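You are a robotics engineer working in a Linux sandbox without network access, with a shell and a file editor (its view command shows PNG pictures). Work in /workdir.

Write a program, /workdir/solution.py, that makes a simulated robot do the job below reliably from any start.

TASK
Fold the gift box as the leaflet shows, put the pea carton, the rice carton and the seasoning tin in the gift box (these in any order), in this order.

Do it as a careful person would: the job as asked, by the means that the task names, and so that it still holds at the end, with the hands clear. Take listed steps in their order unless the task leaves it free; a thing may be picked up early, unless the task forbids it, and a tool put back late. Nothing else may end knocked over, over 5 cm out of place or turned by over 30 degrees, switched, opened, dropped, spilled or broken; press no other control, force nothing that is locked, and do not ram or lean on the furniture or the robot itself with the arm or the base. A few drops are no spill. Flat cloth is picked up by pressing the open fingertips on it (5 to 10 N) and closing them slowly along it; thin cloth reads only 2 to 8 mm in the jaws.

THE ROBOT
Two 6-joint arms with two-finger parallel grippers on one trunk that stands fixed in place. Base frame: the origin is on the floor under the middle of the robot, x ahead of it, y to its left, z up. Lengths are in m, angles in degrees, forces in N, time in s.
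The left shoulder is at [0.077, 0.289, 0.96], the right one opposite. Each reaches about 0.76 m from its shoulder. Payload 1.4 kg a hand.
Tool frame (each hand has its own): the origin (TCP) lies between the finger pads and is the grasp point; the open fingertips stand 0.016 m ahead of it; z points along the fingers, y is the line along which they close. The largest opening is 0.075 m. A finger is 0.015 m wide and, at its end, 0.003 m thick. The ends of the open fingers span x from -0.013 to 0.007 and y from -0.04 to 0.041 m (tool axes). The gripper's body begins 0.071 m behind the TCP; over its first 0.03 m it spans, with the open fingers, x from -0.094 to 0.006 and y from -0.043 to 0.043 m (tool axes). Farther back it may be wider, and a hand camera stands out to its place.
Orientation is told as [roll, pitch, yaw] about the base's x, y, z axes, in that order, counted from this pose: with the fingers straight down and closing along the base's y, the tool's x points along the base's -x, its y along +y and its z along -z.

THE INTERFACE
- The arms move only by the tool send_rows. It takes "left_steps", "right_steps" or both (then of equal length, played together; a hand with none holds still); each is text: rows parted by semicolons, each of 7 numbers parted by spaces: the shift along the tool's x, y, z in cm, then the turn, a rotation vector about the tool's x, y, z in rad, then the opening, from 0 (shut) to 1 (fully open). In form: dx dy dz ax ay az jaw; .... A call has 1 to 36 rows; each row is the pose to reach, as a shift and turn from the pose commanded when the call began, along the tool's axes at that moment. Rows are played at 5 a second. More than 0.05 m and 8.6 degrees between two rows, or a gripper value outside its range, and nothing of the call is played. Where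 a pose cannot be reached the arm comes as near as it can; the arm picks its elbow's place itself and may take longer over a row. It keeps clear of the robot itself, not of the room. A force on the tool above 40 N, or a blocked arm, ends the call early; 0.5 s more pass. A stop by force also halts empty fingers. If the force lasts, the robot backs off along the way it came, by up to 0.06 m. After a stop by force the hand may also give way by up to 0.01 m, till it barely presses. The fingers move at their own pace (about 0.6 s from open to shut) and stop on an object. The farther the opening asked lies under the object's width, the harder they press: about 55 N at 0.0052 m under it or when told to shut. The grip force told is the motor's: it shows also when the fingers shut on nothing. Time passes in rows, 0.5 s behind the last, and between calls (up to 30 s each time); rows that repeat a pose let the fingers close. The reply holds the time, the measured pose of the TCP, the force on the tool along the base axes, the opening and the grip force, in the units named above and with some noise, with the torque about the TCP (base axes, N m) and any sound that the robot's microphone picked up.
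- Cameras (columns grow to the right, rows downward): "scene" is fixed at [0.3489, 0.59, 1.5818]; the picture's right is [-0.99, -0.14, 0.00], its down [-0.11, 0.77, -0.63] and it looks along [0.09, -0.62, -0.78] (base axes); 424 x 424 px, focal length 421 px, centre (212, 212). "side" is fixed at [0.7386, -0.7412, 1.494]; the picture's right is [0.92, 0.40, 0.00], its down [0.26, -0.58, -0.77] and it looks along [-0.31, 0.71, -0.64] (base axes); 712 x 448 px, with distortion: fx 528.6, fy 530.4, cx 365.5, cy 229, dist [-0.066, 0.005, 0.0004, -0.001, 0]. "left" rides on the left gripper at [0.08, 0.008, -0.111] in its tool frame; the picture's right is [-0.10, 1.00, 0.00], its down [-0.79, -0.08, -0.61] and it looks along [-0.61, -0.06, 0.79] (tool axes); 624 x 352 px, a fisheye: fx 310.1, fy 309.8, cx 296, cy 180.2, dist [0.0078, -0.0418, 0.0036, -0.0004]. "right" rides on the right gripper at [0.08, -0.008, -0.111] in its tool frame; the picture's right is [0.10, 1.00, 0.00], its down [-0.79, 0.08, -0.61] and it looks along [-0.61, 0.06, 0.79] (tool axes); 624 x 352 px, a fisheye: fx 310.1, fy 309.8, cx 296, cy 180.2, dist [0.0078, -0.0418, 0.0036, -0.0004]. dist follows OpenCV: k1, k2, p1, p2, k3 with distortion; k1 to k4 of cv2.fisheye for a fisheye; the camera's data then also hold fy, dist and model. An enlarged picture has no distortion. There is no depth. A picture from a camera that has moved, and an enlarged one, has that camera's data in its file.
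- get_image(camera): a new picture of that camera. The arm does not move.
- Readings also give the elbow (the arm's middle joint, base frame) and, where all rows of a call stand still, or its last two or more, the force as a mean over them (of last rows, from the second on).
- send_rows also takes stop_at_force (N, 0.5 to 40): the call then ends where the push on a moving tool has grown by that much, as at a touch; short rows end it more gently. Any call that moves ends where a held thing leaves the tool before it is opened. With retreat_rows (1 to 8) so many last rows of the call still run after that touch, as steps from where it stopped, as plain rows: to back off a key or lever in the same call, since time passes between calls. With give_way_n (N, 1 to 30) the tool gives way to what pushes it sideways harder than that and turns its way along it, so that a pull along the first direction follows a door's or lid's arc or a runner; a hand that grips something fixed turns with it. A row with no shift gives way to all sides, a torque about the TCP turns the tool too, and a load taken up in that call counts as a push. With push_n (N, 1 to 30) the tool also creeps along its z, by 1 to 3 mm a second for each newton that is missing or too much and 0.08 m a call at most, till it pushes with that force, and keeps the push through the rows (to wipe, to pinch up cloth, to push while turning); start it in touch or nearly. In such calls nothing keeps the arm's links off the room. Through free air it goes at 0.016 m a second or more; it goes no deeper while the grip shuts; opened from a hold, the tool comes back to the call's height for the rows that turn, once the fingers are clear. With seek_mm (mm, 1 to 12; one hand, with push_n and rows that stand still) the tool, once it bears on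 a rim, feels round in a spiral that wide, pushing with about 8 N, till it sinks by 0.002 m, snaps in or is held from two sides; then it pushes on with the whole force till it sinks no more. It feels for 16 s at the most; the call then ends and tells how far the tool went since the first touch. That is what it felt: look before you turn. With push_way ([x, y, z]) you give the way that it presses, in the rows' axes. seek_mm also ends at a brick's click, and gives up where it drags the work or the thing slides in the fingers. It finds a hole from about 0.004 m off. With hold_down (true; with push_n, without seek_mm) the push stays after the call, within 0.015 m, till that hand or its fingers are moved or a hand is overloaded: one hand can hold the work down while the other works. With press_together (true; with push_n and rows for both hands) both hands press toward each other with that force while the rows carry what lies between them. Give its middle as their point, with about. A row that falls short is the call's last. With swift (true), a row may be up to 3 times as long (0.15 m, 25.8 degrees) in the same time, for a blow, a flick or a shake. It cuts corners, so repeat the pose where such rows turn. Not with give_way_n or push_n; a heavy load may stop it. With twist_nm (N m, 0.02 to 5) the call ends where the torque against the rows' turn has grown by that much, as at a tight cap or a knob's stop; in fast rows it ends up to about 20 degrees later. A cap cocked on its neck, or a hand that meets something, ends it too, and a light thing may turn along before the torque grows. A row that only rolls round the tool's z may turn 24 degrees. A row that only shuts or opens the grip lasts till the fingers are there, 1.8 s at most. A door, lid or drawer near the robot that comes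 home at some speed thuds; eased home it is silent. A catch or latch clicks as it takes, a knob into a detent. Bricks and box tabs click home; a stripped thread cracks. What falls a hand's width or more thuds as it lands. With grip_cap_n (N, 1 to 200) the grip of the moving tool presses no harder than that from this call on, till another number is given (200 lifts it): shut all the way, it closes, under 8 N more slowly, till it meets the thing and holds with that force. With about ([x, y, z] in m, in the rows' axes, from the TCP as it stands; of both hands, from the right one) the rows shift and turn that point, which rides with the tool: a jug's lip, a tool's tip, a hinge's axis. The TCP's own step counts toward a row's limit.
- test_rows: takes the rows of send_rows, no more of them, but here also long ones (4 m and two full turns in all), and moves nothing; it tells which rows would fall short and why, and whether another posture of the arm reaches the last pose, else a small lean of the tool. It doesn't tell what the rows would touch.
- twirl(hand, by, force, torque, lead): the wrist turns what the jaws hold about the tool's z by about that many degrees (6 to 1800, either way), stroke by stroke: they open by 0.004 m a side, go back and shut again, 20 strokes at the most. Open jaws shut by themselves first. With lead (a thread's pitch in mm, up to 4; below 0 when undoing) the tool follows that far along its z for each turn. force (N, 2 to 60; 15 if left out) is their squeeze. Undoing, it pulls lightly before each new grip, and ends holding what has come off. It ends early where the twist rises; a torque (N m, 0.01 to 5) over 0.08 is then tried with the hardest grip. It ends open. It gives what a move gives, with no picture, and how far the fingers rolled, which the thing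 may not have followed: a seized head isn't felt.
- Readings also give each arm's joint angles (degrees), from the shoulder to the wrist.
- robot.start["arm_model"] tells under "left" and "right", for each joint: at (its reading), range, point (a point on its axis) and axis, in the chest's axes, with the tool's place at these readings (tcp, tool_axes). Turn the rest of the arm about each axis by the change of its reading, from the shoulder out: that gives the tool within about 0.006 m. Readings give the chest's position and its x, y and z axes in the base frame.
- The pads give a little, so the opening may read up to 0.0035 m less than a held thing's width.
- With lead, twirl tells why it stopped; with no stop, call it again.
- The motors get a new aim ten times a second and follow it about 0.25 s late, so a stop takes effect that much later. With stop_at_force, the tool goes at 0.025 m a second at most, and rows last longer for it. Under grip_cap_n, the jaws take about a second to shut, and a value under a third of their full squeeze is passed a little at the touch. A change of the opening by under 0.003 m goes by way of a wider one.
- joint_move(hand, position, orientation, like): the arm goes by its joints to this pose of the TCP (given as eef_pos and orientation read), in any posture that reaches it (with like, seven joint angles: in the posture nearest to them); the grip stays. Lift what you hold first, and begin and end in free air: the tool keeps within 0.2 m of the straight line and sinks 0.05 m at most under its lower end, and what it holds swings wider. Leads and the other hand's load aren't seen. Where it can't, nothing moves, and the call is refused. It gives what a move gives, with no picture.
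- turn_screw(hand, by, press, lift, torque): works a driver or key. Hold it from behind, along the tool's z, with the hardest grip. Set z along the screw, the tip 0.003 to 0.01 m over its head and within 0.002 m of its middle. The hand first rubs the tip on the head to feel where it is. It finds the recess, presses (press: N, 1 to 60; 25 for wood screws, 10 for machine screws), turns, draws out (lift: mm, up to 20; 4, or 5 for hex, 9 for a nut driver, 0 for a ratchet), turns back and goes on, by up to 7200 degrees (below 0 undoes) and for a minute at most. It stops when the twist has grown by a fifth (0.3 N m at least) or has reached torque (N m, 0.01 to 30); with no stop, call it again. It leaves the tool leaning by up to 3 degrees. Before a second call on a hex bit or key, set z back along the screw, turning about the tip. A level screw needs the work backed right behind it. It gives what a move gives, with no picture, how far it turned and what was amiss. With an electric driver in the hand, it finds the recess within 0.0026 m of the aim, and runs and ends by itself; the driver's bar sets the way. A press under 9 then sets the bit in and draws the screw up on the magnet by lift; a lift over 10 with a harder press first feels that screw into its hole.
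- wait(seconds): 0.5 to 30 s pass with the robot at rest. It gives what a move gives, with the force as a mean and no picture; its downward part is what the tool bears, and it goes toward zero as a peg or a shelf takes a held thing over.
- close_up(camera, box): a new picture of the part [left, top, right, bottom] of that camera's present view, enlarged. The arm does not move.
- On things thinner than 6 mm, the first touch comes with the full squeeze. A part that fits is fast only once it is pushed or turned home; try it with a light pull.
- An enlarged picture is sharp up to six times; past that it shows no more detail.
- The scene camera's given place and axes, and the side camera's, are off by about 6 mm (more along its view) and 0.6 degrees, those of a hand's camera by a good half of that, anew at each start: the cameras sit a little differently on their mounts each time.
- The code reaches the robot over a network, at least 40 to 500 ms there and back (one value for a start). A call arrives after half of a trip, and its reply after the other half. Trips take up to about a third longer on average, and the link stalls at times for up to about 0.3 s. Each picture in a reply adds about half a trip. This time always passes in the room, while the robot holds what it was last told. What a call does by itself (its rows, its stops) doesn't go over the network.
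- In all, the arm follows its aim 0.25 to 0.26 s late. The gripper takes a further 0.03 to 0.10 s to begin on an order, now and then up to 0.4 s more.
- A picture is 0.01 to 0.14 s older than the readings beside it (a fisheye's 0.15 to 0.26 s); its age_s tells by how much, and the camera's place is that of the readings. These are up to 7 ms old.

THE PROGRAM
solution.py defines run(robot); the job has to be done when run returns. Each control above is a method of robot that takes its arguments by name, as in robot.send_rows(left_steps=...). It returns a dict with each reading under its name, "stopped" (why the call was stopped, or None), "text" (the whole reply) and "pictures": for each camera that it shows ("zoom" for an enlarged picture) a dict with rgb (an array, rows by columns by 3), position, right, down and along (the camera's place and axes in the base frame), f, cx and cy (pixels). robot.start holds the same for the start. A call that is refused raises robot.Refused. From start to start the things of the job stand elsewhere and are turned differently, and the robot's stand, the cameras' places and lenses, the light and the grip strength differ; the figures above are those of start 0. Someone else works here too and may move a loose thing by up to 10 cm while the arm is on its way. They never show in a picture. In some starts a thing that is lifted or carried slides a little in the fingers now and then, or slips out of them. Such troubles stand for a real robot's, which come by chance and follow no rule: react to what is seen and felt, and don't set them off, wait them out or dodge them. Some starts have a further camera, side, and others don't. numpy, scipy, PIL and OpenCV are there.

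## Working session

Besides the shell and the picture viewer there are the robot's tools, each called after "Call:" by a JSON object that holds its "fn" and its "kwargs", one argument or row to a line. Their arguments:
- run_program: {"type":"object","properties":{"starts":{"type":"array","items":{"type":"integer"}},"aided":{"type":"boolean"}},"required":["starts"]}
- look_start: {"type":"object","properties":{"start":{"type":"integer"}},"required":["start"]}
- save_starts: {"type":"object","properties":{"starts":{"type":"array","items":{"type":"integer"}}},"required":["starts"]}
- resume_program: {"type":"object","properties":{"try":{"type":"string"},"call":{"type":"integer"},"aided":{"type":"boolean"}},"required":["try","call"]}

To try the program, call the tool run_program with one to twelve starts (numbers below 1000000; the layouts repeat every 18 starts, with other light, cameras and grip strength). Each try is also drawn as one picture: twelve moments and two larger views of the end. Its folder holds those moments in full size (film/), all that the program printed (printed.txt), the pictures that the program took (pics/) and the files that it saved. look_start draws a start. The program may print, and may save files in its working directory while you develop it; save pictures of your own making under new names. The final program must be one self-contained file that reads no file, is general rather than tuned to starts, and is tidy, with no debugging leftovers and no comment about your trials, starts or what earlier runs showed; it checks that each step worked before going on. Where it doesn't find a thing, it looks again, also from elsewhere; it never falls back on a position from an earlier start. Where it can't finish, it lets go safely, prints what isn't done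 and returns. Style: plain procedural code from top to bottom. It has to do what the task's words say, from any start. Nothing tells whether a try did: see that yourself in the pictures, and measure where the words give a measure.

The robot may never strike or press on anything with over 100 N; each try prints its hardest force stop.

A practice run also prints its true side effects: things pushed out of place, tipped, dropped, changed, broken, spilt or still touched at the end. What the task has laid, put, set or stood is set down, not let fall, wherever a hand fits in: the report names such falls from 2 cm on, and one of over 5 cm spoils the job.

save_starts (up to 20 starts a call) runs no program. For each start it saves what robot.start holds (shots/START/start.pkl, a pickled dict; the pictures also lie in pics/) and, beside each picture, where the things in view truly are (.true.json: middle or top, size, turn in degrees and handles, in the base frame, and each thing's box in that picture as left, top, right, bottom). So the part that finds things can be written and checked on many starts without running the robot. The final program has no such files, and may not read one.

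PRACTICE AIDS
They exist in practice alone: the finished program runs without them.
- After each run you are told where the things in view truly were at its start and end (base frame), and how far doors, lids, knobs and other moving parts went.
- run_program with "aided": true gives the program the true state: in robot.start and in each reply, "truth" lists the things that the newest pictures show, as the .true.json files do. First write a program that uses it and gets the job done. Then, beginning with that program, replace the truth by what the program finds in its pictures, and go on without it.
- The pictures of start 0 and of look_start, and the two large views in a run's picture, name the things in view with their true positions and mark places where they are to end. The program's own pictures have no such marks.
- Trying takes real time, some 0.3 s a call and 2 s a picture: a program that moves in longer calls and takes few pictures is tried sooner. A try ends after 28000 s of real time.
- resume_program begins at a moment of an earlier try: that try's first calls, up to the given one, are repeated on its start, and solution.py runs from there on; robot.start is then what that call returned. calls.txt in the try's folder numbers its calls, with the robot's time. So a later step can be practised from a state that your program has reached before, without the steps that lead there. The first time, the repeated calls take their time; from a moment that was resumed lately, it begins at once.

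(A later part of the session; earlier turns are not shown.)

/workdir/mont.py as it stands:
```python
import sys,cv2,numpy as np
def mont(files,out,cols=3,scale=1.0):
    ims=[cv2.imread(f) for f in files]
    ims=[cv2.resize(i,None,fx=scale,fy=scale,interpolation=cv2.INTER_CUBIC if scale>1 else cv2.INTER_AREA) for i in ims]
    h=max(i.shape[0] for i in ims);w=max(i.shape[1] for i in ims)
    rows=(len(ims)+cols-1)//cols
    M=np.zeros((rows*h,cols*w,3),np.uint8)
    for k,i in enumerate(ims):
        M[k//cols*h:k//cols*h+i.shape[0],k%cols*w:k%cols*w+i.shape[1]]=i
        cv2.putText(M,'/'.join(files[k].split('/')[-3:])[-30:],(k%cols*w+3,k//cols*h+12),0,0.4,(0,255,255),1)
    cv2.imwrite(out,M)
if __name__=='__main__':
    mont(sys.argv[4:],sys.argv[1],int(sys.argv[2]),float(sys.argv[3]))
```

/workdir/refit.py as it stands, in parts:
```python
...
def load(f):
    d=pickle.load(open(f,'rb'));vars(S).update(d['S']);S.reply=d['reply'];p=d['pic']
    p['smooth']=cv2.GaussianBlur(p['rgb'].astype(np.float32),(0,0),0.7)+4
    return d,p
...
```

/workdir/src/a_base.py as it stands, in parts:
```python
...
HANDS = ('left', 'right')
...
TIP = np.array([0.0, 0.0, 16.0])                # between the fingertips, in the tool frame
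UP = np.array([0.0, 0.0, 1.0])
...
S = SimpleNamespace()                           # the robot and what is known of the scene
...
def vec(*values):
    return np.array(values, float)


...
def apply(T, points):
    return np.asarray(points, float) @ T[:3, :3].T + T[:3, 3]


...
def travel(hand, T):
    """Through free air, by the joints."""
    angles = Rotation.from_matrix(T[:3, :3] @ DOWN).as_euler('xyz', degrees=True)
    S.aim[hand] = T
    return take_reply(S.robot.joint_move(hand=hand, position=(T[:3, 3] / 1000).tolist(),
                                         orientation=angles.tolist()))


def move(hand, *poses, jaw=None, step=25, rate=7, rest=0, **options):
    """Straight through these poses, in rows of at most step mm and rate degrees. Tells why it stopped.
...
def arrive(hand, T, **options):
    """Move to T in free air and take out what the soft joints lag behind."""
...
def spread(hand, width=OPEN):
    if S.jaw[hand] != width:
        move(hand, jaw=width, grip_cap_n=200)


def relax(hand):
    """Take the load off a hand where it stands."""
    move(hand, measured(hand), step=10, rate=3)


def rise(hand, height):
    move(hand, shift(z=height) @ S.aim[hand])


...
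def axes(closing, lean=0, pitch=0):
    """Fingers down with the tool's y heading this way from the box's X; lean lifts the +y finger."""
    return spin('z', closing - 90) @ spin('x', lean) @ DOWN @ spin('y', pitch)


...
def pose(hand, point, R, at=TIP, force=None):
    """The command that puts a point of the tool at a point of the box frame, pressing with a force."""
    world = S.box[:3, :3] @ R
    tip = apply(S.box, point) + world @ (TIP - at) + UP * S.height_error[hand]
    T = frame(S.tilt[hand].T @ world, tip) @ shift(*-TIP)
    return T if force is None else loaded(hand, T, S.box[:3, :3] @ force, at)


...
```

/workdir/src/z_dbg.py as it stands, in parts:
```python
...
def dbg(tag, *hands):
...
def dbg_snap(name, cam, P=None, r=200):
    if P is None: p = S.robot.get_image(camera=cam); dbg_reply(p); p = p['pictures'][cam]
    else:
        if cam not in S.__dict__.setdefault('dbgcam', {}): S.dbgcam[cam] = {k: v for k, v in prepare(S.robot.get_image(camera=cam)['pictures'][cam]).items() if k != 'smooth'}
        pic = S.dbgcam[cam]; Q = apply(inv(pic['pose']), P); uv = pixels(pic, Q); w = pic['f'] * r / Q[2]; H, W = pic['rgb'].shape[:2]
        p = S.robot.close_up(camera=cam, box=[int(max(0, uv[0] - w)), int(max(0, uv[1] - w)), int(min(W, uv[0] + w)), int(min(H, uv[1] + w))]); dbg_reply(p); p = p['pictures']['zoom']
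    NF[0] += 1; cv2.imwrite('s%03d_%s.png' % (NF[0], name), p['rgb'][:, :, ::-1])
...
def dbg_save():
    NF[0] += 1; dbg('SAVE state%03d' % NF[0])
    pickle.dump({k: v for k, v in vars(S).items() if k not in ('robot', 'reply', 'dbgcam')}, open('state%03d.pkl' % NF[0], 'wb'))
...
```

```bash
cd /workdir && cat src/b_model.py
```

```text
# ---------------------------------------------------------------- the box and how it looks

HALF_WIDTH, HALF_LENGTH, WALL, CARD = 69, 113, 53, 3
EAR_HINGE = 110
SIDES = (1, -1)
CREASES = ([(kind, s) for kind in ('wall', 'end', 'top', 'inner') for s in SIDES]
           + [('ear', s, e) for s in SIDES for e in SIDES])


def rectangle(x0, x1, y0, y1):
    return [(x0, y0), (x1, y0), (x1, y1), (x0, y1)]


def panels(angles):
    """The frame (in the box frame) and the outline of every panel at these crease angles."""
    floor = shift(z=CARD / 2)
    parts = [(floor, rectangle(-HALF_WIDTH, HALF_WIDTH, -HALF_LENGTH, HALF_LENGTH))]
    for s in SIDES:
        wall = floor @ np.diag([s, 1, 1, 1]) @ shift(HALF_WIDTH) @ turn('y', -angles['wall', s])
        parts.append((wall, rectangle(0, WALL, -EAR_HINGE, EAR_HINGE)))
        for e in SIDES:
            ear = wall @ np.diag([1, e, 1, 1]) @ shift(y=EAR_HINGE) @ turn('x', angles['ear', s, e])
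            parts.append((ear, [(4.5, 0), (51.6, 0), (49.6, 37), (37, 64), (5, 64)]))
        end = floor @ np.diag([1, s, 1, 1]) @ shift(y=HALF_LENGTH) @ turn('x', angles['end', s])
        top = end @ shift(y=WALL) @ turn('x', angles['top', s])
        inner = top @ shift(y=7) @ turn('x', angles['inner', s])
        parts += [(end, rectangle(-HALF_WIDTH, HALF_WIDTH, 0, WALL)), (top, rectangle(-66, 66, 0, 7)),
                  (inner, [(-66, 0), (66, 0), (64, 51), (-64, 51)])]
    return [(T, np.array(outline, float)) for T, outline in parts]


def pixels(picture, points):
    """Where points, given in the camera's frame, show in its picture."""
    x, y, z = np.moveaxis(points, -1, 0)
    if picture.get('model') == 'fisheye':
        radius = np.hypot(x, y) + 1e-9
        theta = np.arctan2(radius, z)
        bent = theta * np.polyval([*picture['dist'][::-1], 1], theta ** 2)
        u, v = np.where(theta < 1.3, bent, 9) / radius * [x, y]
    else:
        u, v = [x, y] / np.maximum(z, 1e-3)
        if 'dist' in picture:
            k1, k2, p1, p2, k3 = picture['dist']
            r2 = np.minimum(u * u + v * v, 3)
            gain = np.polyval([k3, k2, k1, 1], r2)
            u, v = (u * gain + 2 * p1 * u * v + p2 * (r2 + 2 * u * u),
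                    v * gain + 2 * p2 * u * v + p1 * (r2 + 2 * v * v))
    return np.stack([picture['cx'] + picture['f'] * u, picture['cy'] + picture.get('fy', picture['f']) * v], -1) - 0.5


def colours(picture, uv):
    """Smoothed colours at pixel positions (a grid of them); nan outside the picture."""
    uv = np.clip(uv, -9, 9999).astype(np.float32)
    return cv2.remap(picture['smooth'], uv[..., 0], uv[..., 1], cv2.INTER_LINEAR, borderValue=(np.nan,) * 3)


def redness(rgb):
    """About 1 on the card and 0 or less on wood and on grey, in any light."""
    return np.log(rgb[..., 0] * rgb[..., 2] / rgb[..., 1] ** 2)


def prepare(picture, offset=np.zeros(3)):
    R = rotmat(rotvec(np.array([picture['right'], picture['down'], picture['along']]).T))
    smooth = cv2.GaussianBlur(picture['rgb'].astype(np.float32), (0, 0), 0.7) + 4
    red = smooth[redness(smooth) > 0.6]
    return dict(picture, pose=frame(R, 1000 * vec(*picture['position'])) @ shift(*offset), smooth=smooth,
                card=np.median(red, 0) if len(red) > 200 else vec(160, 60, 60))


def photograph(camera):
    reply = S.robot.get_image(camera=camera)
    dbg_reply(reply)
    return prepare(reply['pictures'][camera], S.mount.get(camera, np.zeros(3)))


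def find_fingertip(picture, uv, side):
    """The pixel of the dark fingertip that is expected near uv; None without a light background."""
    u, v = np.round(uv).astype(int)
    patch = cv2.resize(picture['smooth'][v - 18:v + 44, u - 30:u + 31, 0], None, fx=4, fy=4,
                       interpolation=cv2.INTER_CUBIC)
    row, column = 4 * 54, 4 * (30 + 10 * side)
    dark = np.median(patch[row - 8:row + 8, column - 8:column + 8])
    light = np.median(patch[:40, 60:180])
    labels = cv2.connectedComponents((patch < (dark + light) / 2).astype(np.uint8))[1]
    rows, columns = np.nonzero(labels == labels[row, column])
    if light < 1.4 * dark or rows.min() < 4:
        return None
    return vec(u - 30, v - 18) + (vec(columns[rows < rows.min() + 12].mean(), rows.min()) + 0.5) / 4 - 0.5


def calibrate_mount(hand):
    """Find how the hand's camera sits from where it sees its own open fingertips."""
    S.mount[hand] = np.zeros(3)
    picture = photograph(hand)
    tips = apply(inv(picture['pose']) @ measured(hand), [(6.2, 39.4 * side, 16) for side in SIDES])
    seen = [find_fingertip(picture, uv, side) for uv, side in zip(pixels(picture, tips), SIDES)]
    if any(uv is None for uv in seen):
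        return False
    J = np.array([(pixels(picture, tips - e) - pixels(picture, tips)).ravel() for e in np.eye(3)]).T
    error = (np.array(seen) - pixels(picture, tips)).ravel()
    offset = np.linalg.solve(J.T @ J + np.eye(3) / 30, J.T @ error)
    dbg('mount %s %s %s' % (hand, offset.round(1), (J @ offset - error).round(1)))
    if np.abs(J @ offset - error).max() > 2 or np.linalg.norm(offset) > 14:
        return False
    S.mount[hand] = offset
    return True


def on_panels(parts, index, local):
    T = np.array([part[0] for part in parts])[index]
    return np.einsum('nij,nj->ni', T[:, :3, :3], local) + T[:, :3, 3]


def hits_card(parts, eye, points):
    """Whether the rays from the eye through these points meet any panel."""
    hit = np.zeros(len(points), bool)
    for T, outline in parts:
        start = apply(inv(T), eye)
        ray = apply(inv(T), points) - start
        edge = np.roll(outline, -1, 0) - outline
        for z in (-CARD / 2, 0, CARD / 2):
            reach = (z - start[2]) / np.where(abs(ray[:, 2]) < 1e-9, 1e-9, ray[:, 2])
            spot = (start[:2] + reach[:, None] * ray[:, :2])[:, None] - outline
            hit |= (reach > 0) & (edge[:, 0] * spot[..., 1] >= edge[:, 1] * spot[..., 0]).all(1)
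    return hit


def silhouette(picture, box, parts):
    """Points of the box's outline in a picture: panel, place on it, pixel, outward normal, weight."""
    view = inv(picture['pose']) @ box
    eye = inv(view)[:3, 3]
    rows = []
    for i, (T, outline) in enumerate(parts):
        own = apply(inv(T), eye)
        for p, q in zip(outline, np.roll(outline, -1, 0)):
            count = max(1, int(np.linalg.norm(q - p) / 5))
            along = (q - p) / np.linalg.norm(q - p)
            out = vec(along[1], -along[0])
            face = -np.sign(own[2] * (out @ (own[:2] - p)))
            rows += [(i, *(p + (k + 0.5) / count * (q - p)), face * CARD / 2, *along, 0, *out, face, np.sign(own[2]))
                     for k in range(count)]
    rows = np.array(rows)
    index, local = rows[:, 0].astype(int), rows[:, 1:4]
    points = on_panels(parts, index, local)
    along, out = (on_panels(parts, index, local + rows[:, k:k + 3]) - points for k in (4, 7))
    across = np.cross(along, points - eye)
    across *= (np.sign((across * out).sum(1)) / (np.linalg.norm(across, axis=1) + 1e-9))[:, None]
    pixel = np.linalg.norm(points - eye, axis=1, keepdims=True) / picture['f']
    keep = ~hits_card(parts, eye, points + across * pixel) & ~hits_card(parts, eye, points + 4 * across * pixel)
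    local[:, 2] = rows[:, 10] * CARD / 2        # the cut edges are brown: the red ends on the near face
    points = on_panels(parts, index, local)
    uv = pixels(picture, apply(view, points))
    tangent = pixels(picture, apply(view, points + along)) - uv
    length = np.linalg.norm(tangent, axis=1) + 1e-9
    normal = tangent[:, ::-1] * [1, -1] / length[:, None]
    normal *= np.sign(((pixels(picture, apply(view, points + across)) - uv) * normal).sum(1))[:, None]
    keep &= (uv > 3).all(1) & (uv < vec(*picture['rgb'].shape[1::-1]) - 4).all(1)
    return index[keep], local[keep], uv[keep], normal[keep], np.minimum(1, 1.25 * length[keep])


def find_edges(picture, uv, normal, reach):
    """How far along each normal the card's red ends on something lighter; nan where it does not."""
    steps = np.arange(-reach - 4, reach + 4.1)
    rgb = colours(picture, uv[:, None] + steps[None, :, None] * normal[:, None])
    k = np.arange(3, len(steps) - 4)
    inside, outside = (rgb[:, k - 2] + rgb[:, k - 1]) / 2, (rgb[:, k + 2] + rgb[:, k + 3]) / 2
    before, after = ((rgb[:, k + d] - (inside + outside) / 2) @ [1, -2, 1] for d in (0, 1))
    edge = ((redness(inside) > 0.4) & (redness(inside) - redness(outside) > 0.45) & (redness(outside) < 0.3)
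            & (outside[..., 1] > 1.15 * inside[..., 1]) & (before >= 0) & (after < 0))
    at = np.where(edge, steps[k] + before / np.where(edge, before - after, 1), np.inf)
    nearest = at[np.arange(len(uv)), np.abs(at).argmin(1)]
    return np.where(np.isfinite(nearest), nearest, np.nan)


def fit_box(picture, box, angles, doubt, loose, pivot):
    """Fit the box's pose (doubt: x, y, z, roll, pitch, yaw) and its loose creases to a picture."""
    view = inv(picture['pose'])
    sigma = np.r_[doubt, list(loose.values())]
    x = np.zeros(len(sigma))

    def state(x):
        T = shift(*x[:3]) @ about(rotmat(np.r_[x[3:5], 0]), pivot) @ box @ turn('z', x[5])
        return T, {**angles, **{name: angles[name] + change for name, change in zip(loose, x[6:])}}

    for reach in (36, 30, 24, 18, 12, 8, 5, 3, 3):
        T, now = state(x)
        index, local, uv, normal, weight = silhouette(picture, T, panels(now))
        error = find_edges(picture, uv, normal, reach) if len(uv) else np.zeros(0)
        seen = ~np.isnan(error)
        if seen.sum() < 10:
            return None
        index, local, uv, normal, weight, error = (v[seen] for v in (index, local, uv, normal, weight, error))
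        J = []
        for nudge in 0.01 * np.eye(len(x)):
            T, now = state(x + nudge)
            moved = pixels(picture, apply(view @ T, on_panels(panels(now), index, local)))
            J.append(((moved - uv) * normal).sum(1) / 0.01)
        J, change, scale = np.transpose(J), np.zeros(len(x)), max(0.5, reach / 6)
        for width in scale * vec(3, 3, 1, 1, 1, 1):
            w = weight / (1 + ((error - J @ change) / width) ** 2) / (3 * scale) ** 2
            H = J.T @ (J * w[:, None]) + np.diag(sigma ** -2.0)
            change = np.linalg.solve(H, J.T @ (w * error) - x / sigma ** 2)
        x += change
    T, now = state(x)
    _, _, uv, normal, _ = silhouette(picture, T, panels(now))
    if len(uv) < 10:
        return None
    matched = np.abs(find_edges(picture, uv, normal, 3)) < 2
    inside, outside = card_evidence(picture, uv + normal * vec(-3, 4)[:, None, None])
    return SimpleNamespace(box=T, angles=now, change=x, doubt=np.sqrt(np.diag(inv(H))), matched=matched.sum(),
                           clashes=(~matched & ((inside < 0) | (outside > 0))).sum())


def card_evidence(picture, uv):
    """1 where pixels show the card, -1 where they show bare wood, else 0 (it may be hidden there)."""
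    rgb = colours(picture, uv)
    wood = (redness(rgb) < 0.2) & (rgb[..., 0] > 0.6 * picture['card'][0]) & (rgb[..., 1] > 1.2 * picture['card'][1])
    return (redness(rgb) > 0.55) * 1.0 - wood


def search_box(pictures):
    """The level pose in which the box, folded as it now is, best covers the red in these pictures."""
    cell, margin = 6, 45
    x, y = np.meshgrid(np.arange(-150, 950, cell), np.arange(-450, 900, cell), indexing='ij')
    points = np.vstack([apply(T, np.c_[0.7 * outline + 0.3 * outline.mean(0), np.zeros(len(outline))])
                        for T, outline in panels(S.angles)]
                       + [[(u, v, CARD) for u in (-60, 0, 60) for v in (-100, -50, 0, 50, 100)]]
                       + [on_panels(panels(S.angles), [i] * 5, np.c_[[46] * 5, np.linspace(-80, 80, 5), [0] * 5])
                          for i in (1, 7)])
    layer = np.round(points[:, 2] / 12).astype(int)
    maps = {k: sum(card_evidence(p, pixels(p, apply(inv(p['pose']), np.dstack([x, y, 0 * x + S.table + 12 * k]))))
                   for p in pictures) for k in set(layer)}
    maps = {k: cv2.GaussianBlur(m, (0, 0), 1.2) for k, m in maps.items()}
    best = (-np.inf, None)
    for direction in range(0, 360, 4):
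        steps = np.round(points @ spin('z', direction - 90).T / cell).astype(int)[:, :2] + margin
        score = sum(maps[k][i:i + len(x) - 2 * margin, j:j + x.shape[1] - 2 * margin] for k, (i, j) in zip(layer, steps))
        i, j = np.add(np.unravel_index(score.argmax(), score.shape), margin)
        if score.max() > best[0]:
            best = (score.max(), level_frame(x[i, j], y[i, j], direction))
    return best[1] if best[0] > 0.3 * len(points) else None


def look(hand, loose={}, doubt=12, picture=None):
    """Measure the box, and with it the hand's own tilt and height error. None if it is not as thought."""
    picture = picture or photograph(hand)
    tip = apply(measured(hand), TIP)
    start = about(S.tilt[hand].T, tip) @ shift(z=S.height_error[hand]) @ S.box
    fit = fit_box(picture, start, S.angles, [doubt, doubt, 5, 2, 2, doubt / 3], loose, tip)
    dbg_fit(picture, fit, loose)
    if fit is None or fit.matched < 30 or fit.clashes > 0.2 * fit.matched:
        return None
    S.tilt[hand] = rotmat(np.degrees(np.cross(fit.box[:3, 2], UP)))
    box = about(S.tilt[hand], tip) @ fit.box
    S.height_error[hand] = box[2, 3] - S.table
    S.box, S.angles = level_frame(*box[:2, 3], heading(box)), fit.angles
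    return fit


def find_box(hand, loose={}):
    """Look for the box afresh, with the fixed cameras too."""
    picture = photograph(hand)
    box = search_box([picture] + [photograph(camera) for camera in S.fixed_cameras])
    if box is None:
        return None
    if all(abs(S.angles[kind, 1] - S.angles[kind, -1]) < 15 for kind in ('wall', 'end', 'inner')):
        box = level_frame(*box[:2, 3], heading(S.box) + wrap(heading(box) - heading(S.box), 180))
    S.box = box
    return look(hand, loose, 20, picture)


def begin(robot):
    S.robot, S.reply = robot, robot.start
    if 'left_eef_pos' not in S.reply: wait(0.5)  # dbg
    S.model = robot.start['arm_model']
    S.chest = 1000 * vec(*S.reply['chest position'])
    S.aim = {hand: measured(hand) for hand in HANDS}
    S.jaw = dict.fromkeys(HANDS, OPEN)
    S.tilt = dict.fromkeys(HANDS, np.eye(3))
    S.height_error = dict.fromkeys(HANDS, 0.0)
    S.mount = {}
    S.angles = dict.fromkeys(CREASES, 0.0)
    S.table = 740.0
    S.box = level_frame(400, 200, 90)
    S.fixed_cameras = [name for name in ('scene', 'side') if name in robot.start['pictures']]
    S.fixed_cameras = ['scene']  # dbg
    dbg_reply(robot.start)
```

```bash
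cd /workdir && cat src/c_drag.py src/d_walls.py src/e_ends.py src/z_dbg.py src/x2.py src/x3.py; cat mk.sh last.sh st.sh
```

```text
# ---------------------------------------------------------------- sliding the flat blank

def between(start, goal, share):
    return level_frame(*(start[:2, 3] + share * (goal[:2, 3] - start[:2, 3])),
                       heading(start) + share * wrap(heading(goal) - heading(start)))


def drag(hand, goal, load=20):
    """Press both fingertips on the flat card where an ear meets its wall, and slide the box to a pose."""
    start = S.box
    grasps = [(vec(95 * s, 128 * e, CARD), axes(closing)) for s in SIDES for e in SIDES for closing in (90, -90)]
    spot, R = max(grasps, key=lambda grasp: room(hand, *[between(start, goal, share) @ frame(grasp[1], grasp[0] + TIP)
                                                        for share in (0, 0.5, 1)]))
    travel(hand, pose(hand, spot + UP * 100, R))
    look(hand)
    spread(hand)
    T = land(hand, spot, R, load)
    spot, R = apply(T, TIP), T[:3, :3]
    start = S.box
    count = int(max(np.linalg.norm(goal - start) / 12, abs(wrap(heading(goal) - heading(start))) / 4)) + 1
    for first in range(0, count, 8):
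        S.height_error[hand] += apply(in_box(hand), TIP)[2] - CARD
        path = []
        for k in range(first + 1, min(first + 8, count) + 1):
            before = apply(S.box, spot)
            S.box = between(start, goal, k / count)
            ahead = spot - apply(inv(S.box), before)
            path.append(pose(hand, spot, R, TIP, load * (0.25 * ahead / np.linalg.norm(ahead) - UP)))
        move(hand, *path)
        dbg('drag', hand)
    relax(hand)
    rise(hand, 90)


# ---------------------------------------------------------------- the long walls

def pinch(hand, edge, closing, side, tilt=42, cap=16, load=25):
    """Crease a flat panel: one finger pins the card behind its hinge, the other draws its edge up."""
    R = axes(closing, -2.3 * side)
    outward = side * axes(closing)[:, 1]
    point = edge + outward * (6 - OPEN / 2) + UP * CARD / 2
    spread(hand)
    if land(hand, point, R, load, finger(-side, 0.25 * OPEN)) is None:
        return
    width = grip(hand, cap)
    dbg('pinch', hand)
    if width > 50:
        T, pin = in_box(hand), finger(-side, width)
        move(hand, *[pose(hand, apply(T, pin), rotmat(np.cross(outward, UP) * lean) @ T[:3, :3], pin,
                          -3 * outward - load * UP) for lean in np.arange(6, tilt + 1, 6)], rate=8.5)
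        dbg('   tilt', hand)
    spread(hand)
    move(hand, measured(hand), shift(z=40) @ measured(hand) @ shift(z=-30), step=15)


def wall_axes(s, lean):
    """Jaws across a long wall, the hand leaning this far toward the middle of the box."""
    return axes(180, -s * lean)


def along_wall():
    """The place along the walls where the left arm works most freely."""
    return np.clip(335 - S.box[0, 3], -50, 70)


def look_at_wall(hand, s, doubt):
    travel(hand, pose(hand, vec(s * 60, along_wall(), 95), wall_axes(s, 0)))
    loose = {('wall', s): doubt, ('wall', -s): 2}
    if not look(hand, loose) and not find_box(hand, loose):
        dbg('LOST')
    return S.angles['wall', s]


def fold_wall(hand, s, peak):
    """Take a partly raised wall between the jaws, bend it far inward and hold it there till the crease has set."""
    angle, depth = S.angles['wall', s], 16
    first, radius = max(angle, 45), WALL - depth
    hinge = vec(s * HALF_WIDTH, along_wall(), CARD / 2)
    on_wall = lambda a, r: hinge + r * vec(s * cos(a), 0, sin(a))
    bent = lambda a: pose(hand, on_wall(a, radius), wall_axes(s, a - 90), force=-UP * np.interp(a, [45, 90, 138, 152], [0, 3, 8, 20]))
    edge, R, at = on_wall(angle, WALL), wall_axes(s, first - 90), TIP + vec(0, -s * 7, -depth)
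    travel(hand, pose(hand, edge, R, at + UP * 60))
    arrive(hand, pose(hand, edge, R, at + UP * (depth + 10)), jaw=30)
    move(hand, pose(hand, edge, R, at), step=8)
    dbg('astride', hand)
    move(hand, bent(first), jaw=0, step=5, rest=3, grip_cap_n=200)
    dbg('gripped', hand)
    angles = np.linspace(first, peak, int((peak - first) / 5) + 2)
    move(hand, *map(bent, angles), rate=8.5)
    dbg('over', hand)
    wait(7)
    dbg('held', hand)
    move(hand, *map(bent, np.linspace(peak, sprung(peak), 12)), rate=8.5)
    spread(hand, 30)
    move(hand, measured(hand) @ shift(z=-50))
    S.angles['wall', s] = sprung(peak)
    for e in SIDES:
        S.angles['ear', s, e] = np.interp(peak, [140, 153], [0, -20])


def sprung(peak):
    """The angle to which a crease springs back after it was held at this one."""
    return 0.57 * peak


def raise_wall(hand, s, peak):
    angle = look_at_wall(hand, s, 3)
    for _ in range(5):
        if angle > 60:
            return
        if angle < 15:
            pinch(hand, vec(s * (HALF_WIDTH + WALL * cos(angle)), along_wall(), 0), 180, -s)
            S.angles['wall', s] += 20
            angle = look_at_wall(hand, s, 10)
        else:
            fold_wall(hand, s, peak)
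            angle = look_at_wall(hand, -s, 3) * 0 + S.angles['wall', s]


# ---------------------------------------------------------------- the ends

def swap_ends():
    """Count the box's sides and ends from the other end."""
    S.box = S.box @ turn('z', 180)
    S.angles = {(name[0], *(-side for side in name[1:])): angle for name, angle in S.angles.items()}


def take_wall(hand, s, along, R, height=28):
    point = vec(s * (HALF_WIDTH + height / np.tan(np.radians(S.angles['wall', s]))), along, height)
    travel(hand, pose(hand, point, R, TIP + UP * 70))
    move(hand, pose(hand, point, R, TIP + UP * 30), jaw=50)
    arrive(hand, pose(hand, point, R), step=12)
    width = grip(hand)
    dbg('take', hand)
    return 1 < width < 6


def let_go(hand, width=30):
    relax(hand)
    spread(hand, width)
    move(hand, S.aim[hand] @ shift(z=-70))


def carry(*goals):
    """Slide the box through these poses by one long wall."""
    path = [between(start, goal, share) for start, goal in zip([S.box, *goals], goals)
            for share in np.linspace(0, 1, int(abs(wrap(heading(goal) - heading(start))) / 7) + 2)[1:]]
    s, R = max([(s, axes(closing)) for s in SIDES for closing in (0, 180)],
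               key=lambda grasp: room('left', *[box @ frame(grasp[1], (grasp[0] * HALF_WIDTH, 0, 45)) for box in [S.box, *path[::-4]]]))
    take_wall('left', s, 0, R)
    held = inv(S.box) @ S.aim['left']
    move('left', *[box @ held for box in path], step=18)
    S.box = goals[-1]
    dbg('carried %d' % s, 'left')
    let_go('left')


def hold():
    travel('left', pose('left', vec(0, 200, 150), axes(90)))
    travel('right', frame(spin('z', heading(S.box)) @ DOWN, apply(S.box, (60, -210, 150))))
    spread('right')
    look('right', {('wall', 1): 3, ('wall', -1): 3, ('ear', -1, -1): 5}, 15) or find_box('right')
    take_wall('right', 1, -70, axes(180, 0, -35))
    press('right', TIP, 8)
    dbg('held', 'right')


def look_at_end(loose):
    travel('left', pose('left', vec(0, 140, 110), axes(90)))
    loose = {('wall', 1): 3, ('wall', -1): 3, **loose}
    if not look('left', loose, 15) and not find_box('left', loose):
        dbg('LOST')


def fold_ear(s, peak=160):
    hand, closing, lever, height = 'left', 90 - 90 * s, 42, 31
    angle = S.angles['ear', s, 1]
    hinge, at = vec(s * HALF_WIDTH, EAR_HINGE, height), TIP - vec(s * lever, 0, 0)
    R = lambda a: axes(closing + s * a)
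    leaning = hinge + vec(s * height / np.tan(np.radians(S.angles['wall', s])), 0, 0)
    travel(hand, pose(hand, leaning + UP * 60, R(angle), at))
    move(hand, pose(hand, leaning + UP * 30, R(angle), at), jaw=45)
    arrive(hand, pose(hand, leaning, R(angle), at), step=12)
    grip(hand)
    dbg('ear', hand)
    move(hand, *[pose(hand, hinge, R(a), at) for a in np.linspace(angle, peak, int((peak - angle) / 6.5) + 2)], rest=1)
    dbg('ear over', hand, 'right')
    move(hand, *[pose(hand, hinge, R(a), at) for a in np.linspace(peak, 90, 12)])
    spread(hand, 25)
    rise(hand, 70)
    S.angles['ear', s, 1] = sprung(peak)


def roll_end():
    hand = 'left'

    def lead(y, z, lean, width=0, force=(0, 0)):
        return pose(hand, vec(0, y, z), axes(90, -lean, -max(0, lean - 25)), finger(-1, width), -vec(0, *force))

    spread(hand, 0)
    travel(hand, lead(255, 50, 42))
    move(hand, lead(250, 12, 42), step=15)
    down, held = measured('right'), S.aim['right']
    up = shift(z=16) @ about(rotmat(8 * S.box[:3, 0]), apply(down, TIP)) @ down
    move('right', down, up, step=12, rest=1)
    dbg('lifted', hand, 'right')
    move(hand, lead(200, 12, 42), step=12)
    dbg('under', hand, 'right')
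    move('right', down, held, step=12)
    dbg('lowered', hand, 'right')
    move(hand, *[lead(HALF_LENGTH + r * cos(a), r * sin(a), lean, force=(push, 0))
                 for a, r, lean, push in ((20, 80, 42, 2), (35, 72, 40, 2), (50, 62, 35, 3), (70, 50, 22, 4), (84, 42, 10, 7))],
         step=10, rest=1)
    dbg('upright', hand)
    offset = apply(in_box(hand), TIP)[1] - (HALF_LENGTH + 4.5)
    S.box = S.box @ shift(y=offset)
    move(hand, lead(118, 55, 10, force=(4, 0)), lead(114, 75, 12, force=(3, 0)), step=8)
    dbg('up', hand)
    sweep = ((105, 33, 15, 0, 3), (125, 33, 18, 0, 3.5), (145, 33, 20, 55, 4), (170, 33, 15, 55, 4), (195, 33, 8, 52, 4), (220, 35, 0, 46, 4),
             (235, 40, 0, 38, 3), (243, 46, 0, 34, 3))
    move(hand, *[lead(110 + r * cos(a), 56 + r * sin(a), lean, width, (push * sin(a), -push * cos(a))) for a, r, lean, width, push in sweep],
         jaw=[stage[3] for stage in sweep], step=6)
    dbg('swept', hand)
    move(hand, lead(109.5 - 11, 14, 0, 22), jaw=22, step=8)
    dbg('22', hand)
    move(hand, lead(109.5, 14, 0, 0), jaw=0, step=8, rest=3)
    dbg('squeezed', hand); dbg_snap('roll', 'side', apply(S.box, (0, 110, 50)), 100)
    move(hand, rest=3, grip_cap_n=10)
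    dbg('eased', hand)
    press(hand, TIP, 16)
    dbg('pressed', hand); dbg_snap('roll', 'side', apply(S.box, (0, 110, 50)), 100)
    relax(hand)
    for width in (13, 17, 30):
        spread(hand, width)
        dbg('open', hand)
    rise(hand, 70)
    dbg('rolled', hand); dbg_snap('roll', 'side', apply(S.box, (0, 110, 50)), 100)


import re, pickle
np.set_printoptions(precision=1, suppress=True, linewidth=200)
LOG = open('log.txt', 'w'); LOG2 = open('moves.txt', 'w'); LAST = {}; TR = {}; SEEN = set(); CNT = [0]
def dbg_reply(r):
    if r.get('truth'):
        SEEN.clear()
        for t in r['truth']: TR[t['name']] = t; SEEN.add(t['name'])
    if 'left_eef_pos' in r and r is not S.robot.start:
        CNT[0] += 1
        for h in HANDS:
            if not hasattr(S, 'aim'): break
            if h in LAST and np.abs(LAST[h] - np.r_[measured(h)[:3, 3], opening(h)]).max() < 0.6: continue
            LAST[h] = np.r_[measured(h)[:3, 3], opening(h)]
            D = S.aim[h][:3, 3] - measured(h)[:3, 3]
            print('%5.1f %s at %s rpy %s aim-at %s rot %s F %s M %s o%.1f g%.0f q %s' % (r['time_s'], h[0], measured(h)[:3, 3], vec(*r[h + '_orientation']), D, rotvec(S.aim[h][:3, :3] @ measured(h)[:3, :3].T), vec(*r[h + '_contact_force']), r[h + '_wrist_torque'], opening(h), r[h + '_finger_force'], vec(*r[h + '_joint angles'])[JOINTS].round()), file=LOG2, flush=True)
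        ex = [l[:130] for l in r['text'].split('\n') if not re.match(r'(left|right|chest|time|stops)[_ ]', l) and 'as much as was asked' not in l and l.strip()]
        for l in r['text'].split('\n'):
            if 'as much as was asked' in l: print('      ', l[:200], file=LOG2)
        if ex: print('   !!', ex, file=LOG, flush=True)
def true_angles():
    if 'gift box' not in TR or not hasattr(S, 'box'): return {}
    b = TR['gift box']; flip = 1 if abs(wrap(b['yaw'] - heading(S.box))) < 90 else -1
    out = {}
    for n, t in TR.items():
        if 'now' not in t or not n.startswith('gift box '): continue
        w = n.split()[2:]; e = flip * (1 if 'right' in w else -1); s = flip * (1 if 'front' in w else -1)
        k = ('ear', s, e) if 'ear' in w else ('end', e) if 'outer' in w else ('top', e) if 'top' in w else ('inner', e) if 'inner' in w else ('wall', s)
        out[k] = (t['now'], n in SEEN)
    return out
def nm(k): return k[0][0].replace('e', 'E' if k[0] == 'end' else 'e') + ''.join('+' if v > 0 else '-' for v in k[1:])
def dbg(tag, *hands):
    s = '%4.0f %s' % (S.reply['time_s'], tag)
    for h in hands:
        T = in_box(h); y = T[:3, 1]
        s += ' | %s tip %s lean %.1f F %s o%.1f g%.0f' % (h[0], apply(T, TIP), np.degrees(np.arcsin(y[2])), (S.box[:3, :3].T @ S.reply[h + '_contact_force']).round(), opening(h), S.reply[h + '_finger_force'])
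    if hands and 'gift box' in TR:
        b = TR['gift box']; s += ' | box %s h%.0f t%s ' % ([round(v * 1000) for v in b['centre']], wrap(b['yaw'] - heading(S.box), 180) + heading(S.box), b['tilt'])
        s += ' '.join('%s%s%.0f' % (nm(k), '=' if seen else '?', v) for k, (v, seen) in sorted(true_angles().items()) if abs(v) > 1.5)
    print(s, file=LOG, flush=True)
NF = [0]
def dbg_fit(pic, fit, loose):
    NF[0] += 1; t = true_angles()
    pickle.dump(dict(pic={k: v for k, v in pic.items() if k != 'smooth'}, S={k: v for k, v in vars(S).items() if k != 'robot' and k != 'reply'}, reply={k: v for k, v in S.reply.items() if k != 'pictures'}, loose=loose, truth=t, fit=fit), open('fit%03d.pkl' % NF[0], 'wb'))
    if fit is None: return dbg('fit%d none' % NF[0])
    dbg('fit%d %d/%d d%s sd%s ' % (NF[0], fit.matched, fit.clashes, fit.change[:6], fit.doubt[:3]) + ' '.join('%s %.0f~%.0f(%s)' % (nm(k), fit.angles[k], d, '%.0f' % t[k][0] if k in t else '') for k, d in zip(loose, fit.doubt[6:])))
def dbg_snap(name, cam, P=None, r=200):
    if P is None: p = S.robot.get_image(camera=cam); dbg_reply(p); p = p['pictures'][cam]
    else:
        if cam not in S.__dict__.setdefault('dbgcam', {}): S.dbgcam[cam] = {k: v for k, v in prepare(S.robot.get_image(camera=cam)['pictures'][cam]).items() if k != 'smooth'}
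        pic = S.dbgcam[cam]; Q = apply(inv(pic['pose']), P); uv = pixels(pic, Q); w = pic['f'] * r / Q[2]; H, W = pic['rgb'].shape[:2]
        p = S.robot.close_up(camera=cam, box=[int(max(0, uv[0] - w)), int(max(0, uv[1] - w)), int(min(W, uv[0] + w)), int(min(H, uv[1] + w))]); dbg_reply(p); p = p['pictures']['zoom']
    NF[0] += 1; cv2.imwrite('s%03d_%s.png' % (NF[0], name), p['rgb'][:, :, ::-1])
def dbg_true_box(want):
    b = TR['gift box']; S.box = level_frame(b['centre'][0] * 1000, b['centre'][1] * 1000, wrap(b['yaw'] - want, 180) + want)
def dbg_save():
    NF[0] += 1; dbg('SAVE state%03d' % NF[0])
    pickle.dump({k: v for k, v in vars(S).items() if k not in ('robot', 'reply', 'dbgcam')}, open('state%03d.pkl' % NF[0], 'wb'))
def dbg_load(blob):
    import base64; vars(S).update(pickle.loads(base64.b64decode(blob)))


def run(robot):
    begin(robot); dbg_load(STATE)
    roll_end()


def run(robot):
    begin(robot); dbg_load(STATE)
    h = 'left'
    calibrate_mount('right')
    look_at_wall(h, 1, 8)
    fold_wall(h, 1, 152)
    raise_wall(h, -1, 140)
    swap_ends()
    carry(level_frame(310, 310, 135), level_frame(335, 230, 88))
    dbg_save()
    hold()
    for s in SIDES:
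        look_at_end({('ear', s, 1): 6})
        fold_ear(s)
    look_at_end({('ear', s, 1): 4 for s in SIDES})
    dbg_save()
    roll_end()
#!/bin/bash
# mk.sh part... : dev build
cd /workdir; cat src/a_base.py src/b_model.py $(for f in "$@"; do echo src/$f.py; done) src/z_dbg.py > solution.py; python3 -m py_compile solution.py
#!/bin/bash
# last.sh [width] : log of the newest run and a montage of its snapshots
cd /workdir; date; d=$(ls -d runs/* | tail -1); echo $d; cut -c1-${1:-260} $d/log.txt
ls $d/s0*.png >/dev/null 2>&1 && python3 mont.py v/m.png 4 0.5 $d/s0*.png
#!/bin/bash
# st.sh state.pkl|fit.pkl -> src/state.py holding STATE
python3 - "$1" <<'PY'
import sys,pickle,base64
d=pickle.load(open(sys.argv[1],'rb'))
if 'pic' in d: d=d['S']
d.pop('dbgcam',None)
open('/workdir/src/state.py','w').write("STATE = '%s'\n"%base64.b64encode(pickle.dumps(d)).decode())
PY
```

```bash
cd /workdir && ./last.sh 330; cat runs/036_start14/calls.txt | tail -40 | cut -c1-150
```

```text
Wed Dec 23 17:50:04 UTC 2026
runs/036_start14
 210 lifted | l tip [ -0.2 253.3  14.5] lean -41.6 F [0. 0. 1.] o0.0 g39 | r tip [ 61.7 -88.2  36.9] lean 1.6 F [ 1.  1. -0.] o2.0 g52 | box [344, 233, 758] h88 t6 e--=-22 e-+?82 e++=80 E-=2 t-=2 w-=88 w+=90
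 211 under | l tip [ -0.5 204.   10.8] lean -41.8 F [0. 1. 0.] o0.0 g39 | r tip [ 61.7 -88.4  36.8] lean 1.6 F [ 1.  1. -0.] o2.0 g52 | box [344, 233, 758] h88 t6 e--=-22 e-+=82 e++=80 E-=2 t-=2 w-?88 w+=90
 213 lowered | l tip [ -0.5 204.   10.6] lean -41.8 F [-0.  2. -1.] o0.0 g40 | r tip [ 61.4 -89.4  27. ] lean 1.3 F [-1. -2.  8.] o2.0 g52 | box [347, 229, 742] h88 t0 e--=-22 e-+=82 e++=80 E+=10 i+=4 t+=5 w-?88 w+=90
 218 upright | l tip [ -2.  102.1  45.4] lean -13.7 F [-0.  4.  1.] o0.0 g39 | box [347, 227, 741] h88 t0 e--?-22 e-+=90 e++=90 E+=90 t+=13 w-=84 w+=89
 219 up | l tip [ -2.8 113.6  72.1] lean -11.8 F [ 1.  3. -1.] o0.0 g39 | box [346, 226, 742] h89 t0 e--?-22 e-+=90 e++=90 E+=90 t+=15 w-=84 w+=90
 224 swept | l tip [  0.5 109.2  18.2] lean 0.5 F [ 0. -1.  4.] o33.9 g0 | box [346, 227, 741] h89 t0 e--?-22 e-+=90 e++=90 E+=89 i+=60 t+=98 w-=86 w+=90
   !! ['stopped in row 2 (left hand): the held thing left the tool; the commanded pose is now the measured one']
 226 22 | l tip [  0.1 106.8  17.5] lean -0.9 F [-0.  1. -0.] o22.3 g2 | box [346, 229, 742] h89 t0 e--?-22 e-+=89 e++=90 E+=89 i+=82 t+=83 w-=86 w+=90
 228 squeezed | l tip [  0.8 111.5  16.1] lean 0.6 F [1. 1. 0.] o8.4 g52 | box [346, 227, 742] h88 t0 e--?-22 e-+=90 e++=90 E+=90 i+=111 t+=69 w-=86 w+=90
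 230 eased | l tip [  0.9 111.5  16.1] lean 0.6 F [0. 1. 1.] o9.0 g14 | box [346, 227, 742] h88 t0 e--?-22 e-+=90 e++=90 E+=90 i+=111 t+=70 w-=86 w+=90
 231 pressed | l tip [  0.6 112.2  14.6] lean 0.8 F [ 0.  1. 12.] o9.0 g13 | box [346, 227, 742] h88 t0 e--?-22 e-+=90 e++=90 E+=90 i+=109 t+=71 w-=86 w+=90
 234 open | l tip [  0.7 112.4  16. ] lean 0.9 F [-2. -0.  1.] o11.3 g1 | box [347, 228, 742] h88 t0 e--?-22 e-+=90 e++=90 E+=90 i+=107 t+=70 w-=86 w+=90
 236 open | l tip [  1.4 113.   15.8] lean 1.1 F [-0.  0.  0.] o16.8 g0 | box [346, 228, 742] h88 t0 e--?-22 e-+=90 e++=90 E+=90 i+=106 t+=70 w-=86 w+=90
 236 open | l tip [  1.6 113.   15.8] lean 1.1 F [-0. -1.  0.] o29.9 g0 | box [346, 228, 742] h88 t0 e--?-22 e-+=90 e++=90 E+=90 i+=106 t+=70 w-=86 w+=90
 238 rolled | l tip [ -1.1 112.   81.8] lean 1.1 F [ 1. -1. -0.] o29.9 g0 | box [346, 228, 742] h88 t0 e--?-22 e-+=90 e++=90 E+=90 i+=106 t+=70 w-=86 w+=90
105 170.6 s send_rows
106 171.9 s send_rows
107 177.9 s send_rows
108 181.0 s send_rows
109 182.0 s send_rows
110 183.3 s send_rows
111 184.2 s joint_move
112 184.4 s get_image
113 186.1 s joint_move
114 187.1 s send_rows
115 188.4 s send_rows
116 189.2 s send_rows
117 190.3 s send_rows
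118 197.0 s send_rows
119 200.0 s send_rows
120 201.1 s send_rows
121 202.3 s send_rows
122 203.7 s joint_move
123 204.8 s send_rows
124 206.1 s joint_move
125 207.3 s send_rows
126 209.6 s send_rows
127 211.2 s send_rows
128 213.3 s send_rows
129 217.6 s send_rows
130 219.4 s send_rows
131 224.5 s send_rows
132 226.2 s send_rows
133 227.7 s send_rows
134 227.8 s get_image
135 228.1 s close_up
136 229.6 s send_rows
137 231.3 s send_rows
138 231.4 s close_up
139 232.9 s send_rows
140 234.3 s send_rows
141 235.7 s send_rows
142 236.5 s send_rows
143 237.8 s send_rows
144 237.9 s close_up
```

View /workdir/v/m.png

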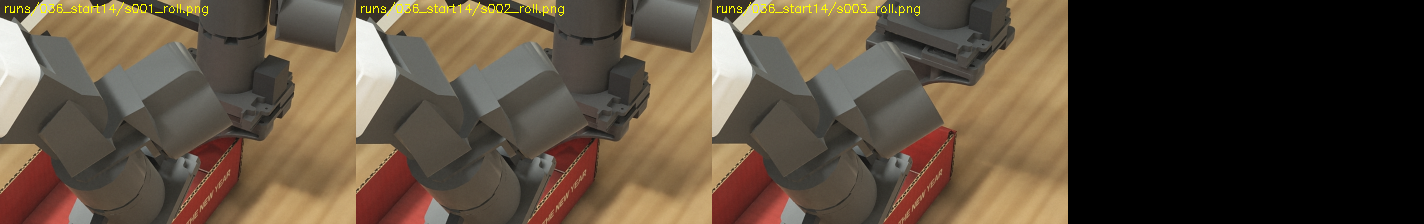

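```bash
cd /workdir && python3 - <<'E'
import json
d=json.load(open('shots/14/pics/000_scene.true.json'))
for t in (d if isinstance(d,list) else d.get('things',d)): print(t)
E
ls runs/036_start14 runs/036_start14/pics | head -50; cat runs/036_start14/printed.txt | tail -20; ls v | head -80
```

```text
{'name': 'gift box', 'centre': [0.41, 0.142, 0.741], 'size': [0.226, 0.138, 0.003], 'yaw': -94.0, 'tilt': 0, 'foot_top_z': [0.74, 0.743], 'box': [177, 233, 271, 334]}
{'name': 'pea carton', 'centre': [0.53, -0.313, 0.772], 'size': [0.095, 0.044, 0.044], 'yaw': -153.0, 'tilt': 0, 'foot_top_z': [0.75, 0.794]}
{'name': 'gift box inside', 'top': [0.414, 0.142, 0.743], 'size': [0.182, 0.111], 'yaw': -94.0}
{'name': 'rice carton', 'centre': [0.492, -0.238, 0.772], 'size': [0.095, 0.044, 0.044], 'yaw': -153.0, 'tilt': 0, 'foot_top_z': [0.75, 0.794], 'box': [234, 149, 252, 167]}
{'name': 'seasoning tin', 'centre': [0.615, -0.223, 0.772], 'size': [0.05, 0.05, 0.044], 'yaw': 117.0, 'tilt': 0, 'foot_top_z': [0.75, 0.794], 'box': [203, 136, 220, 158]}
{'name': 'gift box front wall', 'centre': [0.314, 0.149, 0.741], 'moves': 'turns', 'axis': [0.07, 1.0, 0.0], 'pivot': [0.341, 0.147, 0.741], 'now': 0.0, 'shut_open': [90.0, 0.0], 'box': [231, 256, 290, 344]}
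{'name': 'gift box right front ear', 'centre': [0.306, 0.008, 0.741], 'handles': [[0.309, -0.018, 0.741]], 'moves': 'turns', 'axis': [-1.0, 0.07, 0.0], 'pivot': [0.306, 0.039, 0.741], 'now': 0.0, 'shut_open': [90.0, 0.0], 'box': [271, 238, 294, 264]}
{'name': 'gift box right outer wall', 'centre': [0.401, 0.003, 0.741], 'moves': 'turns', 'axis': [-1.0, 0.07, 0.0], 'pivot': [0.402, 0.029, 0.741], 'now': 0.0, 'shut_open': [90.0, 0.0], 'box': [222, 219, 279, 255]}
{'name': 'gift box right wall top', 'centre': [0.399, -0.027, 0.741], 'moves': 'turns', 'axis': [-1.0, 0.07, 0.0], 'pivot': [0.399, -0.023, 0.741], 'now': 0.0, 'shut_open': [90.0, 0.0]}
{'name': 'gift box right inner wall', 'centre': [0.397, -0.056, 0.741], 'handles': [[0.395, -0.074, 0.741]], 'moves': 'turns', 'axis': [-1.0, 0.07, 0.0], 'pivot': [0.398, -0.03, 0.741], 'now': 0.0, 'shut_open': [90.0, 0.0], 'box': [238, 204, 285, 237]}
{'name': 'gift box back wall', 'centre': [0.505, 0.136, 0.741], 'moves': 'turns', 'axis': [-0.07, -1.0, 0.0], 'pivot': [0.479, 0.138, 0.741], 'now': 0.0, 'shut_open': [90.0, 0.0], 'box': [158, 226, 221, 305]}
{'name': 'gift box right back ear', 'centre': [0.495, -0.004, 0.741], 'handles': [[0.489, -0.03, 0.741]], 'moves': 'turns', 'axis': [-1.0, 0.07, 0.0], 'pivot': [0.499, 0.026, 0.741], 'now': 0.0, 'shut_open': [90.0, 0.0], 'box': [205, 211, 229, 233]}
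{'name': 'gift box left front ear', 'centre': [0.325, 0.289, 0.741], 'handles': [[0.331, 0.315, 0.741]], 'moves': 'turns', 'axis': [1.0, -0.07, 0.0], 'pivot': [0.321, 0.258, 0.741], 'now': 0.0, 'shut_open': [90.0, 0.0], 'box': [220, 333, 252, 367]}
{'name': 'gift box left outer wall', 'centre': [0.419, 0.282, 0.741], 'moves': 'turns', 'axis': [1.0, -0.07, 0.0], 'pivot': [0.417, 0.256, 0.741], 'now': 0.0, 'shut_open': [90.0, 0.0], 'box': [164, 306, 230, 356]}
{'name': 'gift box left wall top', 'centre': [0.421, 0.312, 0.741], 'moves': 'turns', 'axis': [1.0, -0.07, 0.0], 'pivot': [0.421, 0.308, 0.741], 'now': 0.0, 'shut_open': [90.0, 0.0], 'box': [164, 326, 218, 358]}
{'name': 'gift box left back ear', 'centre': [0.513, 0.277, 0.741], 'handles': [[0.511, 0.303, 0.741]], 'moves': 'turns', 'axis': [1.0, -0.07, 0.0], 'pivot': [0.513, 0.246, 0.741], 'now': 0.0, 'shut_open': [90.0, 0.0], 'box': [149, 295, 176, 328]}
runs/036_start14:
calls.txt
film
film.png
log.txt
moves.txt
pics
printed.txt
s001_roll.png
s002_roll.png
s003_roll.png
solution.py

runs/036_start14/pics:
165_side.json
165_side.png
166_zoom.json
166_zoom.png
170_zoom.json
170_zoom.png
176_zoom.json
176_zoom.png
a.png
b.png
f0.png
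f1.png
f10.png
f11.png
f12.png
f128.png
f13.png
f130.png
f14.png
f15.png
f16.png
f17.png
f2.png
f3.png
f4.png
f5.png
f6.png
f7.png
f8.png
f9.png
fit001.pkl
log.txt
m.png
rows_left.pkl
rows_right.pkl
sl0.png
sl1.png
sl10.png
sl11.png
sl12.png
sl13.png
sl14.png
sl15.png
sl16.png
sl17.png
sl18.png
sl19.png
sl2.png
sl20.png
sl21.png
sl22.png
sl23.png
sl24.png
sl25.png
sl3.png
sl4.png
sl5.png
sl6.png
sl7.png
sl8.png
sl9.png
sr0.png
sr1.png
sr10.png
sr11.png
sr12.png
sr13.png
sr2.png
sr3.png
sr4.png
sr5.png
sr6.png
sr7.png
sr8.png
sr9.png
```

```bash
cd /workdir && python3 - <<'E'
s=open('src/e_ends.py').read()
i=s.index("    dbg('squeezed', hand)")
s=s[:i]+"""    dbg('squeezed', hand); dbg_snap('roll', 'right', apply(S.box, (0, 106, 20)), 80)
    relax(hand)
    spread(hand, 30)
    rise(hand, 60)
    dbg('rolled', hand); dbg_snap('roll', 'right', apply(S.box, (0, 106, 20)), 80)
    dbg_snap('roll', 'right', apply(S.box, (36, 106, 5)), 25)
    dbg_save()
    R, at = axes(0), TIP - vec(3, 0, 0)
    travel(hand, pose(hand, vec(0, 108, 80), R, at))
    arrive(hand, pose(hand, vec(0, 108, 66), R, at), jaw=70)
    for force in (4, 10, 16, 22):
        move(hand, pose(hand, vec(0, 108, 56), R, at, -UP * force), step=4, rest=1)
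        dbg('top %d' % force, hand); print(S.reply['text'], S.reply.keys())
    dbg_snap('roll', 'right', apply(S.box, (0, 106, 20)), 80)
    rise(hand, 80)
    dbg('done', hand); dbg_snap('roll', 'right', apply(S.box, (0, 106, 20)), 80)
    dbg_snap('roll', 'right', apply(S.box, (36, 106, 5)), 25)
"""
open('src/e_ends.py','w').write(s)
s=open('src/z_dbg.py').read()
s=s.replace("if cam not in S.__dict__.setdefault('dbgcam', {}): S.dbgcam","if cam not in S.__dict__.setdefault('dbgcam', {}) or cam in HANDS: S.dbgcam")
open('src/z_dbg.py','w').write(s)
E
./mk.sh c_drag d_walls e_ends state x2
```

```text
(no output)
```

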